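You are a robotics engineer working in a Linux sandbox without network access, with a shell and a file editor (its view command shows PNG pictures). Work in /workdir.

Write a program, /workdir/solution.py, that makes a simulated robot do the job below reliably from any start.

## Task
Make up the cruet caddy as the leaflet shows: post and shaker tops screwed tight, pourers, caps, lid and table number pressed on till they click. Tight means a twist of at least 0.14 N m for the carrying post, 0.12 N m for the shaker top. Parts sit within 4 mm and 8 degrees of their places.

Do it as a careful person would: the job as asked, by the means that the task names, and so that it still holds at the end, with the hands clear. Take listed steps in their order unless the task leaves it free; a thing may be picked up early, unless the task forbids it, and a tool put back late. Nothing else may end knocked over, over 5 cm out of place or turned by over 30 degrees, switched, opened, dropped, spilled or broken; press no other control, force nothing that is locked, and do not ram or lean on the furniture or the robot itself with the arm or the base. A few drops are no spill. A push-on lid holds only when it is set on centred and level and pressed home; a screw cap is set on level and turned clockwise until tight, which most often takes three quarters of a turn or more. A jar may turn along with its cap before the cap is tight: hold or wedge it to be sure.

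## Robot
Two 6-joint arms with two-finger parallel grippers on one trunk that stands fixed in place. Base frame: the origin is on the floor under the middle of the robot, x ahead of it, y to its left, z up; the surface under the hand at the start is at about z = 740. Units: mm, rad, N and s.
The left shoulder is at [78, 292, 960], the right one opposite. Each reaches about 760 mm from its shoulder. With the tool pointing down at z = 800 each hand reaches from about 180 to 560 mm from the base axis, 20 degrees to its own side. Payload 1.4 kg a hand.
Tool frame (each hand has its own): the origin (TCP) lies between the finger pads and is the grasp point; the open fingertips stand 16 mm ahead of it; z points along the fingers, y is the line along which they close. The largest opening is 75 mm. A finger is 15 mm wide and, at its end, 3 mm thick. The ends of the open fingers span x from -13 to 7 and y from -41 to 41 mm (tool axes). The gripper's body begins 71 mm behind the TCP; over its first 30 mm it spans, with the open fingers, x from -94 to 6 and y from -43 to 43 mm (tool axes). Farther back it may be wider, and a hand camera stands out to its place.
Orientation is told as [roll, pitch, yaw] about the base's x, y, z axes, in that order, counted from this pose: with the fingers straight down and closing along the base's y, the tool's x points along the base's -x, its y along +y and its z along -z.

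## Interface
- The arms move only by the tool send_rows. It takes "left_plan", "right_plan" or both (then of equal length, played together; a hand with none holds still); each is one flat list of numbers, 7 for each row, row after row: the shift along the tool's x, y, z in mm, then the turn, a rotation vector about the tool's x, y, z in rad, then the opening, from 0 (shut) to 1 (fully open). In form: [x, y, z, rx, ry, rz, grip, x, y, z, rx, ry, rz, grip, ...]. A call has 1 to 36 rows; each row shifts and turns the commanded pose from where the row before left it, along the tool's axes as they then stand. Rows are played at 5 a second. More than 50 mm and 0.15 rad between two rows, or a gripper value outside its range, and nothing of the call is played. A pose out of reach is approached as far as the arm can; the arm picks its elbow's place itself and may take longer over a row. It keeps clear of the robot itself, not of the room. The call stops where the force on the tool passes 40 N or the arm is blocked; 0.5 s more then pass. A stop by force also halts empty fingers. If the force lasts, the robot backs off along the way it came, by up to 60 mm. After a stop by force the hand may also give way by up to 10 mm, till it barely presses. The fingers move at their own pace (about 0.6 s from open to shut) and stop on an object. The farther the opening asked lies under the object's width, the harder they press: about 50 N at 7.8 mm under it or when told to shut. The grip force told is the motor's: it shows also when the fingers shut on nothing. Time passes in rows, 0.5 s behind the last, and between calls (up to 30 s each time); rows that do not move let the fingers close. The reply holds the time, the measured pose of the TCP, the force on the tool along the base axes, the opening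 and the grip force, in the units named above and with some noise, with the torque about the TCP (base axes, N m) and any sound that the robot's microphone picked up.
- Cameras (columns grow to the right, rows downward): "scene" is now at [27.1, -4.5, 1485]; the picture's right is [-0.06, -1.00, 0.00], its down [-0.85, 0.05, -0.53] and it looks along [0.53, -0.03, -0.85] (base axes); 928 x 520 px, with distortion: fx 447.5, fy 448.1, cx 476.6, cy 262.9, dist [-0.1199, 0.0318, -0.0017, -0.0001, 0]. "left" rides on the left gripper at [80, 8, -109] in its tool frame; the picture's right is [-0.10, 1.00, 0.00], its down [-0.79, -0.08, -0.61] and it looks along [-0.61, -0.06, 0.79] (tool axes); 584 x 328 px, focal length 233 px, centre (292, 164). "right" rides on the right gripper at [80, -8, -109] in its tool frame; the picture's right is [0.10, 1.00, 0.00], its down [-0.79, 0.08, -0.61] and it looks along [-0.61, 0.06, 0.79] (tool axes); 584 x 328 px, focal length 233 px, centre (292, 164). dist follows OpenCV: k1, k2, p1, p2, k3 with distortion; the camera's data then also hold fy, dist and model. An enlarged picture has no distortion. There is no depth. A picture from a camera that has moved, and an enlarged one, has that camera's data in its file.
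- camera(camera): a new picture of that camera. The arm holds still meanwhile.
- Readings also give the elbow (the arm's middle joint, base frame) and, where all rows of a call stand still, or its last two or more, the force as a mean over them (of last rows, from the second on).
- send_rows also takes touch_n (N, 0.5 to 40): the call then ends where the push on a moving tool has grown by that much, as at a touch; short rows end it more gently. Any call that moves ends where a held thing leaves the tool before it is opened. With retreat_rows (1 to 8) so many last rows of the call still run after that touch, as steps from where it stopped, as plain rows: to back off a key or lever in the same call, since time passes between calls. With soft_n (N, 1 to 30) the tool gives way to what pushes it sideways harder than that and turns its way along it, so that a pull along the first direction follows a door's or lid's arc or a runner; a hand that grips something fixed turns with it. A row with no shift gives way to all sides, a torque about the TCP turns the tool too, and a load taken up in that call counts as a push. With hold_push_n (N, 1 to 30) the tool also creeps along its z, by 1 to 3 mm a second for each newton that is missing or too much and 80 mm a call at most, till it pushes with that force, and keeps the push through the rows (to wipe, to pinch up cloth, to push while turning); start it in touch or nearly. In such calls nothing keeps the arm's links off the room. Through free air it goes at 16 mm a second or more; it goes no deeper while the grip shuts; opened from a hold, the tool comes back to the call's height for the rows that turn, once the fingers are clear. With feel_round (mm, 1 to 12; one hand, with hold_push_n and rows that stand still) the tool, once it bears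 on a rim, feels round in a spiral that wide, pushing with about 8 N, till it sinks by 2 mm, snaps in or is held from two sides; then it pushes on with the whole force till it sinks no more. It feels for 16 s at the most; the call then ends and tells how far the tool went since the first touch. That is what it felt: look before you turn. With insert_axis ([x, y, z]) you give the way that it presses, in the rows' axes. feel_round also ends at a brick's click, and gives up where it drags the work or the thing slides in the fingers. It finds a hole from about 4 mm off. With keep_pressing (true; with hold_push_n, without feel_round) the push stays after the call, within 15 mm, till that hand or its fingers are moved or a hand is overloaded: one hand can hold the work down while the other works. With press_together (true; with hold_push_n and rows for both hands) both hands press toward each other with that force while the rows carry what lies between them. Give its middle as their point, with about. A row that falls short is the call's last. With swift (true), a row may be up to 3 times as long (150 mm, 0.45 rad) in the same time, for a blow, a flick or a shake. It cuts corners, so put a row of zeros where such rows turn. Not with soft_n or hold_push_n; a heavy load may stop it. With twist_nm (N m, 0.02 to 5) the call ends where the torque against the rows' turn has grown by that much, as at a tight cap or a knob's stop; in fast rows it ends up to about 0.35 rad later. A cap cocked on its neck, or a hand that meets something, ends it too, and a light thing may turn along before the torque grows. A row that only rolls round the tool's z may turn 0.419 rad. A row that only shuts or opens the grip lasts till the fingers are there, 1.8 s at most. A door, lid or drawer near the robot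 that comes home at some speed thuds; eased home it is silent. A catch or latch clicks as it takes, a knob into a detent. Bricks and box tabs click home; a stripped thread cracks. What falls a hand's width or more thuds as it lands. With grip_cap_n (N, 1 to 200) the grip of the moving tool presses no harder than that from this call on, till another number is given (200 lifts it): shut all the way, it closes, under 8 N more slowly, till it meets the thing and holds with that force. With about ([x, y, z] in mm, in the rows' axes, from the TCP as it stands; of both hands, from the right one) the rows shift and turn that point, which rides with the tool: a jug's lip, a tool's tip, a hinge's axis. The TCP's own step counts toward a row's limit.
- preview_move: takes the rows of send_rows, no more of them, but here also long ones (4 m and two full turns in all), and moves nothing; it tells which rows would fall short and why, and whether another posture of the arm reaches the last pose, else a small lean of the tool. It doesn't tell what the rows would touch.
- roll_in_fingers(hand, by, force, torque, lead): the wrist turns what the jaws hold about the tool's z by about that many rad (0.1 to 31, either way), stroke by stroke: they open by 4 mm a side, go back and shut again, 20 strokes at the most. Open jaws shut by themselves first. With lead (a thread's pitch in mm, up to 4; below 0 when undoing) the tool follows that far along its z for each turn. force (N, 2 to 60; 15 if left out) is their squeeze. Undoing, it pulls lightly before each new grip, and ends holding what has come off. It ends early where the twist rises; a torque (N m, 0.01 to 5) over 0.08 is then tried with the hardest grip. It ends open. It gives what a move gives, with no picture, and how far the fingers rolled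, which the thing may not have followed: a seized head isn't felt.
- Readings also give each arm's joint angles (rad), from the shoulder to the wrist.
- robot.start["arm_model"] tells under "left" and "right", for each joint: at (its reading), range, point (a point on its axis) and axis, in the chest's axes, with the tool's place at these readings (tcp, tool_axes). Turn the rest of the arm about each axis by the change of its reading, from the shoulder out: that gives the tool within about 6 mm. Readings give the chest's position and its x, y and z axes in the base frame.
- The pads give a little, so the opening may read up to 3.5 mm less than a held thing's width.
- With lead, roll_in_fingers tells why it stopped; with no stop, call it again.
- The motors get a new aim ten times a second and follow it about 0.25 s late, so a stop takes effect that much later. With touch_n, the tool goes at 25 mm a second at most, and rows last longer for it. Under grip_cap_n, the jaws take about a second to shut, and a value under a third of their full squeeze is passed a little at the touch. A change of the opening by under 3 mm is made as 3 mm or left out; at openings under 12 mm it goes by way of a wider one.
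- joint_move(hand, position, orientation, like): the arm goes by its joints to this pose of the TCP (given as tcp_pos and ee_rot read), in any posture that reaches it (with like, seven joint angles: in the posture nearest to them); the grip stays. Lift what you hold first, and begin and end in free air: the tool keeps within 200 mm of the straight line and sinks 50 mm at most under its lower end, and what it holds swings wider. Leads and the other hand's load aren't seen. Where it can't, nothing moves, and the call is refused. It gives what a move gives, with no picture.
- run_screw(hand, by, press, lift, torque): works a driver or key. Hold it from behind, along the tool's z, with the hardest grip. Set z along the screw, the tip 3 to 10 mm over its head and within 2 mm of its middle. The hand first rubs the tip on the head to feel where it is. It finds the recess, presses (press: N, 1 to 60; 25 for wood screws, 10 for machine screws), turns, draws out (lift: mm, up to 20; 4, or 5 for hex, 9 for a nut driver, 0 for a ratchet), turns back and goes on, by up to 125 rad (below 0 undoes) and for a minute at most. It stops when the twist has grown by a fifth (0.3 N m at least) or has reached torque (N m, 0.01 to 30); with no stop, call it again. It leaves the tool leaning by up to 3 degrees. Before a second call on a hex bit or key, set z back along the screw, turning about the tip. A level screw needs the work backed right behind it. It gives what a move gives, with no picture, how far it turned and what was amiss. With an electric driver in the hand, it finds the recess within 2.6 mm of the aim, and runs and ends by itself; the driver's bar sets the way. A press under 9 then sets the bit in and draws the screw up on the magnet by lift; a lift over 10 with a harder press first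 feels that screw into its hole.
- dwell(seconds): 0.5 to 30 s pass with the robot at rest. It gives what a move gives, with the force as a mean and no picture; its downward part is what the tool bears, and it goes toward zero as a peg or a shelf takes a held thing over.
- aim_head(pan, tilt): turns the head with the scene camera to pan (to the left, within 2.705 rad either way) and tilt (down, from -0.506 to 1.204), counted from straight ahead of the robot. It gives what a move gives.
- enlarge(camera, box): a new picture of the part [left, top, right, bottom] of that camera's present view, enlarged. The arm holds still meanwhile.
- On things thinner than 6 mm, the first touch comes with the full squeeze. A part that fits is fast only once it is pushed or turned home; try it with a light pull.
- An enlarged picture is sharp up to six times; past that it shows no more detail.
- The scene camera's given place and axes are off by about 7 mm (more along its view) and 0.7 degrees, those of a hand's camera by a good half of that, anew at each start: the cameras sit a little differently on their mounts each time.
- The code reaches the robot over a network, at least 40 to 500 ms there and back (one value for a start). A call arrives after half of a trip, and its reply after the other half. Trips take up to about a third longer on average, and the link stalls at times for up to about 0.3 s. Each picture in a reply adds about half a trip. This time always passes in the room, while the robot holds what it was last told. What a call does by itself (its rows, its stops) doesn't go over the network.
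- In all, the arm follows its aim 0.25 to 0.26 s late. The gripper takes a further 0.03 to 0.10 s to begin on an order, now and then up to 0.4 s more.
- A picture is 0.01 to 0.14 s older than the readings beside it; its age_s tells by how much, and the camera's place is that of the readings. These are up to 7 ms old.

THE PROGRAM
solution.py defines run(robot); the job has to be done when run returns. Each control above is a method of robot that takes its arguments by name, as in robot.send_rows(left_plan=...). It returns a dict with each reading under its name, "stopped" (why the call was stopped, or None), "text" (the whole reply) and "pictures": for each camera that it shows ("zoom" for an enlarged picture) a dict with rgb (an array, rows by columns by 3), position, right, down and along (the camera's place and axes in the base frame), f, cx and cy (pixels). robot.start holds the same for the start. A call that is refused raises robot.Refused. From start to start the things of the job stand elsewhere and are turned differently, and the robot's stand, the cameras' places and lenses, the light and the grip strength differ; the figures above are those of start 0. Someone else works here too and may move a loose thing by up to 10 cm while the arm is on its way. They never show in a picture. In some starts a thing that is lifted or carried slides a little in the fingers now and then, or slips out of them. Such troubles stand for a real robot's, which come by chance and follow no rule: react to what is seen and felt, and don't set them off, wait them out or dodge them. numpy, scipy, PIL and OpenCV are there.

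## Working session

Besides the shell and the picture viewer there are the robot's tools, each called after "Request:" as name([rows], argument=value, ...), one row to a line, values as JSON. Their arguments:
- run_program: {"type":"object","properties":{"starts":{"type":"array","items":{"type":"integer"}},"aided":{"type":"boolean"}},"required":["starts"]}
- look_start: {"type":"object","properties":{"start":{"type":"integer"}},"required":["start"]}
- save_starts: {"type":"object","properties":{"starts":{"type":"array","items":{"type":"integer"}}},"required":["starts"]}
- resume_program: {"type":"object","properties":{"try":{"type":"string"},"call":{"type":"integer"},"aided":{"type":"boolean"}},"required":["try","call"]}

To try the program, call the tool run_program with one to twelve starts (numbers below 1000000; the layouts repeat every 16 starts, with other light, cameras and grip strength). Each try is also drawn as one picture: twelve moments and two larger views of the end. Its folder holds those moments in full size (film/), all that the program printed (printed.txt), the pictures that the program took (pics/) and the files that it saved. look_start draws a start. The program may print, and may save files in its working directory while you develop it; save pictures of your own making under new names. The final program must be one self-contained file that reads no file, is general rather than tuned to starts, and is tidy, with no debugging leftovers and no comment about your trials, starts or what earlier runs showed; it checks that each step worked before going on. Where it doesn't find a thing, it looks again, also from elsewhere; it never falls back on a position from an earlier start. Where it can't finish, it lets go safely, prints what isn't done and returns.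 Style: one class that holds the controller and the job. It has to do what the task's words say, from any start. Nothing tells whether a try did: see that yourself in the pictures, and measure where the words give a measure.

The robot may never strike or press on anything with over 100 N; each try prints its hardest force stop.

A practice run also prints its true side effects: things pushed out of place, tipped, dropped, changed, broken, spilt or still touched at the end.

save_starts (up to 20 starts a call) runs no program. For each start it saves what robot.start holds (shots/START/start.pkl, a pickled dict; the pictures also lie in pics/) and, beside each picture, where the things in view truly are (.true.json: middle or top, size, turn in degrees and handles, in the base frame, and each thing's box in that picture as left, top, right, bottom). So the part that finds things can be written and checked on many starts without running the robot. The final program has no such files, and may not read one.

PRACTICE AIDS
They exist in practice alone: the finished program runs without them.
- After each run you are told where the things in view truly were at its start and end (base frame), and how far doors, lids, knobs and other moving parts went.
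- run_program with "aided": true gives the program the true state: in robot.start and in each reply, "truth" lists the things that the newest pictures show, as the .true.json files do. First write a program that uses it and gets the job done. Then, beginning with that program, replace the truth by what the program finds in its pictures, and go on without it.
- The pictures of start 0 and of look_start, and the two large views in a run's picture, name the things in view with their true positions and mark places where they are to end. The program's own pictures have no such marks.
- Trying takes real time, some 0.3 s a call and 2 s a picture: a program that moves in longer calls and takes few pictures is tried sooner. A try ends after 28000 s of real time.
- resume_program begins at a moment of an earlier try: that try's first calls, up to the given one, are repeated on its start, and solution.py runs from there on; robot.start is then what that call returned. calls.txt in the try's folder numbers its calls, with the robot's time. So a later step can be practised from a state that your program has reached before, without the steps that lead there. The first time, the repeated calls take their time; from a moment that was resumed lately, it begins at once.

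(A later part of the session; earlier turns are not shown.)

```bash
cd /workdir; cat lab.py; cat show.py; cat lay.py; ls runs | tail -20; cat solution.py
```

```text
from lay import *
import os
def quiet(x): return np.array2string(np.asarray(x,float),precision=1,suppress_small=True,separator=' ',max_line_width=200)
class Lab(CruetCaddy):
    verbose=True
    def __init__(s,robot):
        super().__init__(robot); s.views=[]; s.truth={}; s.last=robot.start; s.ncall=0; s.tag=''
    def call(s,control,**k):
        r=super().call(control,**k); s.last={**s.last,**r}; s.ncall+=1
        pass
        if r.get('stopped') and not any(x in r['stopped'] for x in('as much as was asked','it sank and','amount asked')): print(f'   #{s.ncall} STOP',control,r['stopped'][:150])
        return r
    def picture(s,camera,points=None,most=6.0):
        v=super().picture(camera,points,most)
        s.views.append(dict(view=changed(v,rgb=v.rgb.astype(np.uint8),levels={}),n=s.ncall,tag=s.tag,truth=s.last.get('truth'),
            things={n:changed(t,shape=None) for n,t in s.things.items()},arms={h:changed(a,held=None,stray=a.stray.copy(),local=a.local.copy()) for h,a in s.arms.items()},doubt=s.doubt.astype(np.float32),scene_error=s.scene_error.copy()))
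        return v
    def sight(s,view,thing,guess=None):
        if os.environ.get('MOCK'): return None
        f=super().sight(view,thing,guess)
        if f and s.verbose and f.seen>=8:
            d=step_between(s.thing_pose(thing),f.pose); print(f'   #{s.ncall} {view.camera[0]} {thing.name}: n{f.seen} sup {f.support:.2f} sur {f.surprise:.1f} d{quiet(d*[1,1,1,57,57,57])}')
        return f
    def checkpoint(s,name):
        s.call('dwell',seconds=.5)
        pickle.dump({k:v for k,v in s.__dict__.items() if k not in('robot','views','last')},open(f'/workdir/tmp/ck_{name}.pkl','wb')); print('CHECKPOINT',name,s.ncall)
    @staticmethod
    def resume(robot,name,cls=None):
        s=object.__new__(cls or Lab); s.__dict__.update(pickle.load(open(f'/workdir/tmp/ck_{name}.pkl','rb'))); s.robot=robot; s.views=[]; s.last=robot.start; return s
    def tru(s,name,cam=None):
        "true pose (rounded) of a thing minus the estimate"
        if cam: s.picture(cam)
        t=s.things[name]; m=carry(t.pose,t.shape.height/2*Z)
        C=[x for x in s.last.get('truth') or [] if KIND.get(x['name'])==t.kind]
        if not C: return f'{name}: no truth'
        x=min(C,key=lambda x:np.linalg.norm(m-x['centre'])); return f"{name}: true-est{quiet(x['centre']-m)} tilt {x['tilt']} yaw {x['yaw']} z{x['foot_top_z']}"
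    def st(s,h,tag=''):
        r=s.last; t=s.arms[h].held; extra=[l for l in r['text'].split('\n') if not l.startswith(('left','right','chest','head','clock'))]
        p=carry(inverse(s.things['block'].pose),t.pose[:3,3] if t else s.tool(h)[:3,3])
        print(f'  #{s.ncall} {tag} at{quiet(p)} F{r[h+"_force"]} M{r[h+"_torque"]} w{r[h+"_width"]} g{r[h+"_grip_force"]}',' | '.join(extra).split('; the comm')[0][:200])
    def save(s): pickle.dump(s.views,open('log.pkl','wb'))
    def truth_survey(s,start=None):
        for h in SIDES:
            s.follow(h,swing(SIDES[h],s.tool(h),shift([200,520*SIDES[h],980])@DOWN),40)
        s.call('aim_head',pan=0.0,tilt=1.0); s.cameras['scene']=s.picture('scene')
        start=int(os.getcwd().split('start')[-1]) if start is None else start
        T=truth(start%16); T.update({n:t for n,t in from_truth(s.last.get('truth') or []).items() if ' ' not in n})
        if 'lid' not in T: T['lid']=mk('lid',shift(lid(start%16)))
        for n,t in T.items(): s.put(n,t.pose,spread([.4,.4,.05],[.02,.02,.4]) if n not in('lid','stand','holder') and t.pose[2,2]>.5 else spread([5,5,.3],[.1,.1,2]))
        s.put('leaflet',shift([760,0,740])@turn(Z,np.pi/2),spread(1,1))
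def load(run):
    V=pickle.load(open(glob.glob(f'/workdir/runs/{run}*/log.pkl')[0],'rb'))
    for e in V:
        e['view'].rgb=e['view'].rgb.astype(np.float32)
        for t in e['things'].values(): t.shape=SHAPES[t.kind]
    return V
def fetch(s,name,on,xyz,entry):
    t=s.things[name]; S=s.things[on]; g=S.pose@shift(xyz); G=g@(SPINS if is_turned(t) else SPINS[::18])
    m=s.best_move(t,G); print(name,'cost',round(m.cost,1),m.cost<np.inf and (m.hand,round(np.degrees(np.arccos(-(m.goal@m.grasp)[2,2]))),quiet(m.grasp[:3,3])))
    s.take(t,m.hand,m.grasp); s.st(m.hand,'taken'); seat=inverse(S.pose)@m.goal
    s.poise(m.hand,S,seat,entry); s.st(m.hand,'poised'); print(s.tru(name,'scene'),'|',s.tru(on)); return m.hand,S,seat
def feel(s,h,name,push,wide=4):
    a=s.arms[h]; r=s.play(h,[a.aim]*2,hold_push_n=push,feel_round=wide,insert_axis=(-s.tool(h)[2,:3]).tolist()); s.st(h,'felt'); print('    ',r[h+'_mean force'],s.tru(name,'scene'),'|',s.tru('block')[:40]); return r
def stop_over(s,name,on,xyz,limit=6):
    t=s.things[name]; g=s.things[on].pose@shift(xyz); G=g@(SPINS if is_turned(t) else SPINS[::18]); m=s.best_move(t,G)
    if m.cost<limit: return
    m2=s.best_stopover(t,G); print(name,'stopover',m.cost,m2.cost)
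    if m2.cost>m.cost: return
    h=m2.hand; s.take(t,h,m2.grasp); s.st(h,'taken'); T=s.tool_for(t,m2.goal); s.travel(h,shift(30*Z)@T); s.glide(h,shift(5*Z)@T); s.glide(h,shift(-8*Z)@T,4,touch_n=8); s.st(h,'down')
    P=t.pose.copy(); s.arms[h].held=None; s.set_opening(h,GRIPS[t.kind][0]+14); m2.goal[:2,3]=P[:2,3]; s.put(name,m2.goal,spread([3,3,.1],[.1,.1,4])); s.glide(h,s.hover_near(h,s.tool(h),P[None,:3,3])); print(s.tru(name,'scene'))
def resync(s,h,T=None):
    a=s.arms[h]; T=a.reading if T is None else T
    r=s.call('joint_move',hand=h,position=T[:3,3].tolist(),orientation=Rotation.from_matrix((T@DOWN)[:3,:3]).as_euler('xyz').tolist()); a.aim=T; return r
def peck(s,h,S,seat,entry,offs):
    t=s.arms[h].held; p=t.in_hand[:3,3]
    for o in offs:
        G=lambda g:shift([*o,g])@s.tool_for(t,S.pose@seat)
        s.settle(h,G(entry+3),p); left=s.lower(h,G(entry-6),p,5); d=carry(inverse(S.pose@seat),t.pose[:3,3]); print('  peck',o,'in' if left<2.5 else 'RIM',quiet(d),s.last[h+'_force'])
        s.glide(h,shift((entry+5-d[2])*Z)@s.tool(h),4); s.look_at_fit(h,S)
def regrip(s,name):
    t=s.things[name]; grasps,own,poses=s.grasp_choices(t,True); best=(np.inf,)
    for h in SIDES:
        c=s.grasp_costs(h,t,poses,grasps,12)+3*own[:,None]; i,j=np.unravel_index(c.argmin(),c.shape)
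        if c[i,j]<best[0]: best=(c[i,j],h,inverse(t.pose)@poses[j]@grasps[i])
    c,h,g=best; print('regrip',round(c,1),h,round(np.degrees(np.arccos(-g[2,2])))); a=s.arms[h]; s.park(OTHER[h]); a.opening=GRIPS[t.kind][0]+14
    s.travel(h,s.hover_near(h,t.pose@g,t.pose[None,:3,3])); s.see_landmarks(s.picture(h),['block']); s.observe(s.close_up(h,[t],20),t); s.glide(h,shift(8*Z)@t.pose@g); s.observe(s.close_up(h,[t],20),t); s.glide(h,t.pose@g,6); s.settle(h,t.pose@g); s.set_opening(h,0); s.attach(h,t); return h
def over(i):
    d=pickle.load(open(glob.glob(f'/workdir/runs/*_start{i}/over.pkl')[-1],'rb')); v=d['view']; v.rgb=v.rgb.astype(np.float32); v.levels={}
    s=object.__new__(CruetCaddy); from mock import Mock; s.__init__(Mock(i%16)); s.arms=d['arms']; s.cameras['scene']=d['cam']
    T=truth(i%16); T.update({n:t for n,t in from_truth(d['truth'] or []).items() if ' ' not in n or n not in T}); return s,v,T
"""show.py RUN n:thing,thing ... overlays the state after that picture's fits (taken from the next picture if the arm stood still)"""
from lab import *
def state(e):
    s=object.__new__(CruetCaddy); s.things=e['things']; s.arms=e['arms']; s.doubt=e['doubt'].astype(float); s.scene_error=e['scene_error']
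    sizes={"scene":6,**dict.fromkeys(KINDS,6)}
    for hand in SIDES: sizes.update({hand:len(STRAY_SIZES),hand+" local":6,hand+" mount":6})
    ends=np.cumsum(list(sizes.values())); s.slots={n:slice(x-k,x) for (n,k),x in zip(sizes.items(),ends)}
    for t in s.things.values():
        if t.hand: s.arms[t.hand].held=t
    return s
if __name__=='__main__':
    V={e['n']:e for e in load(sys.argv[1])}; ims=[]
    for a in sys.argv[2:]:
        n,*names=a.split(':'); e=V[int(n)]; s=state(e); v=e['view']; names=[x.replace('_',' ') for x in names[0].split(',')] if names and names[0] else []; F=[]
        for nm in names:
            f=s.sight(v,s.things[nm])
            if f: F.append(f); print(n,nm,f.seen,round(f.support,2),round(f.surprise,1),quiet(step_between(s.things[nm].pose,f.pose)*[1,1,1,57,57,57]))
        k=float(os.environ.get('K',1.4)); im=draw(v,F,s.blockers(v),s=k*584/v.size[0],gamma=.75)
        ims.append(cv2.resize(im if v.camera=='scene' else im[::-1,::-1],(int(584*k),int(328*k))))
    grid(ims,int(os.environ.get('C',2)))
from dev import *
import json
KIND={'cruet caddy block':'block','ceramic oil cruet':'oil','ceramic vinegar cruet':'vinegar','salt shaker':'salt','pepper shaker':'pepper','toothpick pot':'pot','napkin pack':'napkins','tapas menu':'menu','carrying post':'post','table number':'number','steel pourer':'pourer','pourer cap':'cap','shaker top':'top','toothpick pot lid':'lid'}
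def mk(kind,pose,name=None): return Record(name=name or kind,kind=kind,shape=SHAPES[kind],pose=pose,spread=spread([1,1,0],[0,0,.5]))
def from_truth(TT):
    T={}
    for t in TT:
        if t['name'] not in KIND: continue
        k=KIND[t['name']]; S=SHAPES[k]; c=np.array(t['centre']); R=turn(Z,t['yaw']*DEG)
        if t['tilt']>45: P=shift(c)@R@turn(Y,np.pi/2)@shift(-S.height/2*Z)
        else: P=shift([*c[:2],t['foot_top_z'][0]])@R
        n=k if k not in('pourer','cap','top') else k+(' 1' if k+' 1' not in T else ' 2')
        T[n]=mk(k,P,n)
    if 'post' in T: T['stand']=mk('stand',T['post'].pose@shift([-55,0,-4]))
    if 'menu' in T: T['holder']=mk('holder',T['menu'].pose@shift([0,0,-4]))
    return T
def truth(i):
    T={}
    for c in ['scene','left','right']:
        for t in json.load(open(f'/workdir/shots/{i}/pics/000_{c}.true.json'))['things']: T[(t['name'],tuple(t['centre']))]=t
    return from_truth(T.values())
def lid(i):
    p=pickle.load(open(f'/workdir/shots/{i}/start.pkl','rb'))['pictures']['scene']; a=p['rgb'].astype(float)
    m=(a[...,2]>1.8*a[...,0])&(a[...,2]>1.4*a[...,1])&(a[...,2]>70); n,l,st,c=cv2.connectedComponentsWithStats(m.astype(np.uint8)); k=1+st[1:,4].argmax()
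    u=cv2.undistortPoints(c[k][None,None],np.array([[p['f'],0,p['cx']],[0,p['fy'],p['cy']],[0,0,1]]),p['dist'])[0,0]*p['f']+[p['cx'],p['cy']]
    return on_level(mkview(p),u,756)-16*Z
024_start0
025_start0
026_start0
027_start0
028_start0
029_start0
030_start0
031_start0
032_start0
033_start0
034_start0
035_start0
036_start17
036_start18
036_start19
036_start22
036_start23
036_start26
036_start30
036_start37
import sys; sys.path.insert(0,'/workdir')
from lab import *
def run(robot):
    s=Lab(robot)
    for h in SIDES: s.follow(h,swing(SIDES[h],s.tool(h),parked_tool(SIDES[h])),40)
    s.call('aim_head',pan=0.0,tilt=1.0); s.cameras['scene']=s.picture('scene'); T=s.last.get('truth')
    v=s.overview(3); v.rgb=v.rgb.round().astype(np.uint8)
    pickle.dump(dict(view=v,truth=T,arms=s.arms,cam=s.cameras['scene']),open('over.pkl','wb')); cv2.imwrite('over.jpg',v.rgb[...,::-1]); print(v.size,s.ncall)
```

View /workdir/start0/pics/000_scene.png

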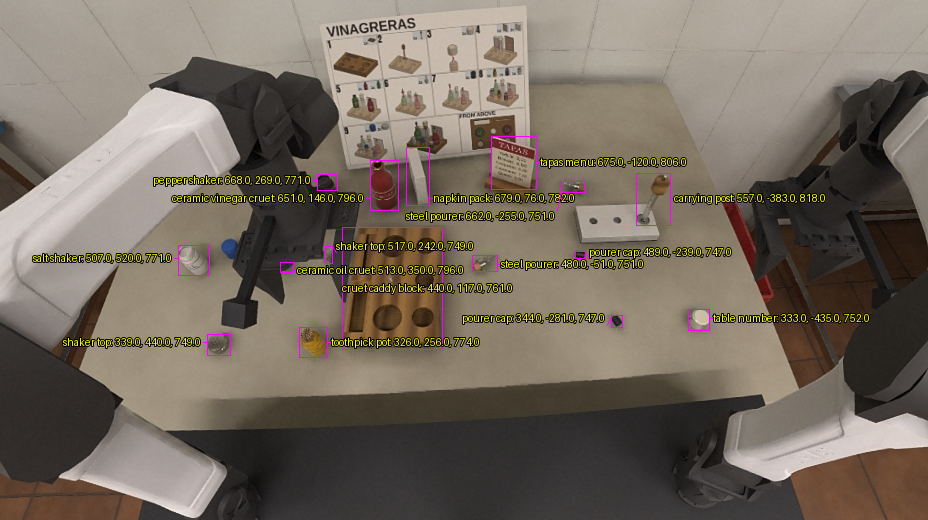

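```bash
cd /workdir; ls runs/035_start0 runs/034_start0 | head -30; for r in 034 035; do f=$(ls runs/${r}_start0/*.py 2>/dev/null | head -1); [ -n "$f" ] && cat $f; done; cut -c1-190 runs/035_start0/printed.txt | grep -v ' sup ' | tail -30; ls bak tmp | head -60
```

```text
runs/034_start0:
calls.txt
film
film.png
log.pkl
pics
printed.txt
solution.py

runs/035_start0:
calls.txt
film
film.png
log.pkl
pics
printed.txt
solution.py
import sys; sys.path.insert(0,'/workdir')
from lab import *
def run(robot):
    s=Lab.resume(robot,'top set'); s.verbose=False; t=s.things['top 1']; t.pose=shift(5*Z)@t.pose
    try:
        m=s.best_arc(t,SIDES); print(m.hand,np.degrees([m.start,m.end,np.arccos(-m.grasp[2,2])])); h=m.hand; a=s.arms[h]; s.park(OTHER[h])
        a.opening=47; T=s.circle(t,m.grasp,m.start,m.end)[0]; s.travel(h,s.hover_near(h,T,t.pose[None,:3,3])); s.see_landmarks(s.picture(h),['block','salt']); s.glide(h,T)
        for k in range(6):
            s.see_landmarks(s.picture(h),['block','salt']); s.settle(h,s.circle(t,m.grasp,m.start,m.end)[0],within=1)
            s.set_opening(h,0); o=[s.last[h+'_torque'][2]]; A=np.linspace(m.start,m.end,3)
            for a0,a1 in zip(A,A[1:]):
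                r=s.follow(h,s.circle(t,m.grasp,a0,a1),14,push=12 if k<4 else 25,twist_nm=.2); o.append(r[h+'_torque'][2]); s.picture('scene'); s.st(h,'stroke'); print('    ',s.tru('top 1'),s.tru('salt'))
                if r['stopped']: break
            s.play(h,straight(a.aim,a.reading)[1:]); s.set_opening(h,47); s.follow(h,s.circle(t,m.grasp,m.start-(m.start-heading((inverse(t.pose)@s.tool(h)@inverse(m.grasp))[:3,0])+.3)%(2*np.pi)+.3,m.start),30)
    finally: s.save(); print(s.ncall,s.last['clock'])
import sys; sys.path.insert(0,'/workdir')
from lab import *
def leads(side,tools,point,force,moment):
    arm=posture(side,tools); return COMPLIANCE*(np.cross(arm.axes,carry(tools,point)[...,None,:]-arm.pivots)@force+arm.axes@moment)
def run(robot):
    s=Lab.resume(robot,'top set'); s.verbose=False; t=s.things['top 1']; t.pose=shift(-1*Z)@t.pose; h='left'; a=s.arms[h]
    m=s.best_arc(t,[h]); s.call('dwell',seconds=.5); resync(s,h); a.opening=47; mid=(m.start+m.end)/2
    def yaws():
        s.picture('scene'); T=s.last['truth']; g=lambda n:min([x for x in T if x['name']==n],key=lambda x:np.linalg.norm(x['centre']-t.pose[:3,3])); u,v=g('shaker top'),g('salt shaker')
        return f"rel{wrapped(u['yaw']-v['yaw'],360):.0f} salt{v['yaw']:.0f} tilt{v['tilt']}"
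    try:
        for P,F,M in [(10,0,0),(20,0,0),(10,5,0),(10,0,450),(15,5,400),(15,0,800)]:
            s.jostle(s.things['salt'],spread([1,1,0],0)); s.see_landmarks(s.picture(h),['block','salt']); T=s.circle(t,m.grasp,mid+.4,mid)[0]; s.glide(h,T); s.settle(h,T,within=1); s.set_opening(h,0)
            d=unit((s.things['block'].pose[:3,3]-t.pose[:3,3])*[1,1,0]); d=unit(T[:3,1]*np.sign(T[:3,1]@d)); f=-P*Z+F*d; mo=M*np.cross(Z,d); A=[]; o=[]
            for k in range(3): s.play(h,straight(a.aim,bent(1,a.reading,leads(1,a.reading,8*Z,f,mo)*(k+2)/4))[1:])
            print((P,F,M),s.last[h+'_torque'],yaws()); c=carry(a.reading,8*Z); R=a.reading
            for k in range(1,7):
                Rk=shift(c)@turn(R[:3,2],.12*k)@shift(-c)@R; s.play(h,[bent(1,Rk,leads(1,Rk,8*Z,f,mo))]); o.append(round(-np.dot(s.last[h+'_torque'],R[:3,2]),2))
            print('    ',o,s.last[h+'_force'],yaws(),s.last.get('heard',''),s.tru('block')[:30])
            s.play(h,straight(a.aim,a.reading)[1:]); s.set_opening(h,50)
    finally: s.save(); print(s.ncall,s.last['clock'])
(10, 0, 0) [0.0, 0.16, -0.02] rel-88 salt170 tilt0
     [np.float64(0.22), np.float64(0.26), np.float64(0.15), np.float64(0.22), np.float64(0.25), np.float64(0.23)] [2.7, -1.3, 15.9] rel-88 salt130 tilt0  block: true-est[ 0.3 -0.3  6. 
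(20, 0, 0) [-0.06, 0.07, 0.06] rel-87 salt130 tilt0
     [np.float64(0.21), np.float64(0.28), np.float64(0.26), np.float64(0.24), np.float64(0.29), np.float64(0.38)] [-0.9, 0.4, 27.8] rel-88 salt91 tilt0  block: true-est[0.2 0.1 6. ] t
(10, 5, 0) [-0.09, 0.01, -0.04] rel-87 salt92 tilt2
     [np.float64(0.21), np.float64(0.19), np.float64(0.21), np.float64(0.36), np.float64(0.33), np.float64(0.37)] [-1.8, -8.6, 16.6] rel-88 salt61 tilt3  block: true-est[ 0.2 -0.   6. 
(10, 0, 450) [0.3, -0.06, 0.03] rel-88 salt60 tilt0
     [np.float64(0.14), np.float64(0.23), np.float64(0.2), np.float64(0.14), np.float64(0.19), np.float64(0.26)] [3.4, -1.5, 13.2] rel-88 salt25 tilt0  block: true-est[-0.2 -0.2  6. 
(15, 5, 400) [0.03, 0.02, -0.02] rel-88 salt26 tilt1
     [np.float64(0.18), np.float64(0.25), np.float64(0.23), np.float64(0.3), np.float64(0.47), np.float64(0.35)] [-3.4, -2.3, 20.1] rel-88 salt-1 tilt2  block: true-est[-0.   0.1  6. 
(15, 0, 800) [0.3, -0.18, 0.03] rel-88 salt-2 tilt0
     [np.float64(0.08), np.float64(0.18), np.float64(0.2), np.float64(0.3), np.float64(0.31), np.float64(0.24)] [3.0, 0.0, 21.4] rel-88 salt-34 tilt0  block: true-est[-0.1 -0.1  6. 
636 999.9
bak:
src_a

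tmp:
b.png
cal12.pkl
cal8.pkl
ck_cap 1.pkl
ck_cap 2.pkl
ck_cap done.pkl
ck_cap regrip.pkl
ck_caps.pkl
ck_cruets.pkl
ck_menu.pkl
ck_napkins.pkl
ck_number.pkl
ck_numbered.pkl
ck_oil.pkl
ck_post.pkl
ck_pourer 1.pkl
ck_pourer 2.pkl
ck_tight.pkl
ck_top set.pkl
ck_vinegar.pkl
e.py
f.py
f1.txt
f2.txt
g.py
m0.png
m1.png
m2.png
m3.png
mock_start0
prev.pkl
prev.py
shapes.py
stiff.pkl
stiff.py
t.py
t2.py
top.py
```

```bash
cd /workdir; df -h . | tail -1; du -sh runs; ls runs/035_start0/pics | head -5; ls runs/036_start17/pics | head -30; head -5 runs/036_start17/calls.txt | cut -c1-200; cat tmp/t.py; ls -la --time-style=full-iso runs/036_start*/over.pkl | cut -c25-
```

```text
/dev/vda        252G  3.1G   79G   4% /
1.5G	runs
660_left.json
660_left.png
666_scene.json
666_scene.png
673_scene.json
000_left.json
000_left.png
000_right.json
000_right.png
000_scene.json
000_scene.png
005_scene.json
005_scene.png
006_zoom.json
006_zoom.png
007_zoom.json
007_zoom.png
008_zoom.json
008_zoom.png
009_zoom.json
009_zoom.png
010_zoom.json
010_zoom.png
011_zoom.json
011_zoom.png
012_zoom.json
012_zoom.png
013_zoom.json
013_zoom.png
014_zoom.json
014_zoom.png
015_zoom.json
015_zoom.png
016_zoom.json
016_zoom.png
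1 3.3 s send_rows
2 6.6 s send_rows
3 8.0 s aim_head
4 8.2 s camera
5 8.6 s enlarge
from lab import *
for i in map(int,sys.argv[1:]):
    s,v,T=over(i); o=[]; t0=time.time()
    spots=np.array([(x,y,TABLE) for x in range(230,831,100) for y in range(-650,651,100)],float)
    for n,k in KINDS.items():
        if k in('post','holder'):
            base=s.things.get({'post':'stand','holder':'menu'}[k])
            if base: s.put(n,base.pose@shift([55,0,4] if k=='post' else [0,0,-4]),spread([1,1,.3],1),base.name); o.append(f'{k}:{s.observe(v,s.things[n])}')
            continue
        t1=time.time(); ok=s.detect(v,n,spots,100,[resting(k,k in('cap','pourer'))])
        C=[t for t in T.values() if t.kind==k]; e=''
        if ok and C:
            t=s.things[n]; u=min(C,key=lambda c:np.linalg.norm(c.pose[:3,3]-t.pose[:3,3])); d=np.linalg.norm(carry(u.pose,u.shape.middle)-carry(t.pose,t.shape.middle))
            a=angle_between(u.pose[:3,2],t.pose[:3,2]) if is_turned(t) else abs(wrapped(heading(u.pose[:3,0])-heading(t.pose[:3,0]),np.pi if k in('menu','napkins') else 2*np.pi))
            e=f'ERR{d:.0f}/{a/DEG:.0f}' if d>33 or a>.12 else ''
        D=s.debug; (not ok or e) and print('   ',n,D[:2],[t.pose[:2,3].round() for t in C]); far=[x[0] for x in D if np.hypot(x[1]-D[0][1],x[2]-D[0][2])>55]
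        o.append(f"{n[:3]}{'' if ok else '-MISS'}:{D[0][0] if D else 0:.2f}/{far[0] if far else 0:.2f}{e}".replace('0.','.'))
    print(i,f'{time.time()-t0:.0f}s',' '.join(o),flush=True)
 16725053 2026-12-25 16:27:39.767839449 +0000 runs/036_start17/over.pkl
 14058371 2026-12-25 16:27:34.695839235 +0000 runs/036_start18/over.pkl
 13827299 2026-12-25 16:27:31.899839117 +0000 runs/036_start19/over.pkl
 14955584 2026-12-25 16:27:20.831838650 +0000 runs/036_start22/over.pkl
 13867241 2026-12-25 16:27:17.971838530 +0000 runs/036_start23/over.pkl
 14456657 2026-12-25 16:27:20.407838632 +0000 runs/036_start26/over.pkl
 15570536 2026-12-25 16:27:21.171838664 +0000 runs/036_start30/over.pkl
 14748071 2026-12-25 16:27:36.120096857 +0000 runs/036_start37/over.pkl
```

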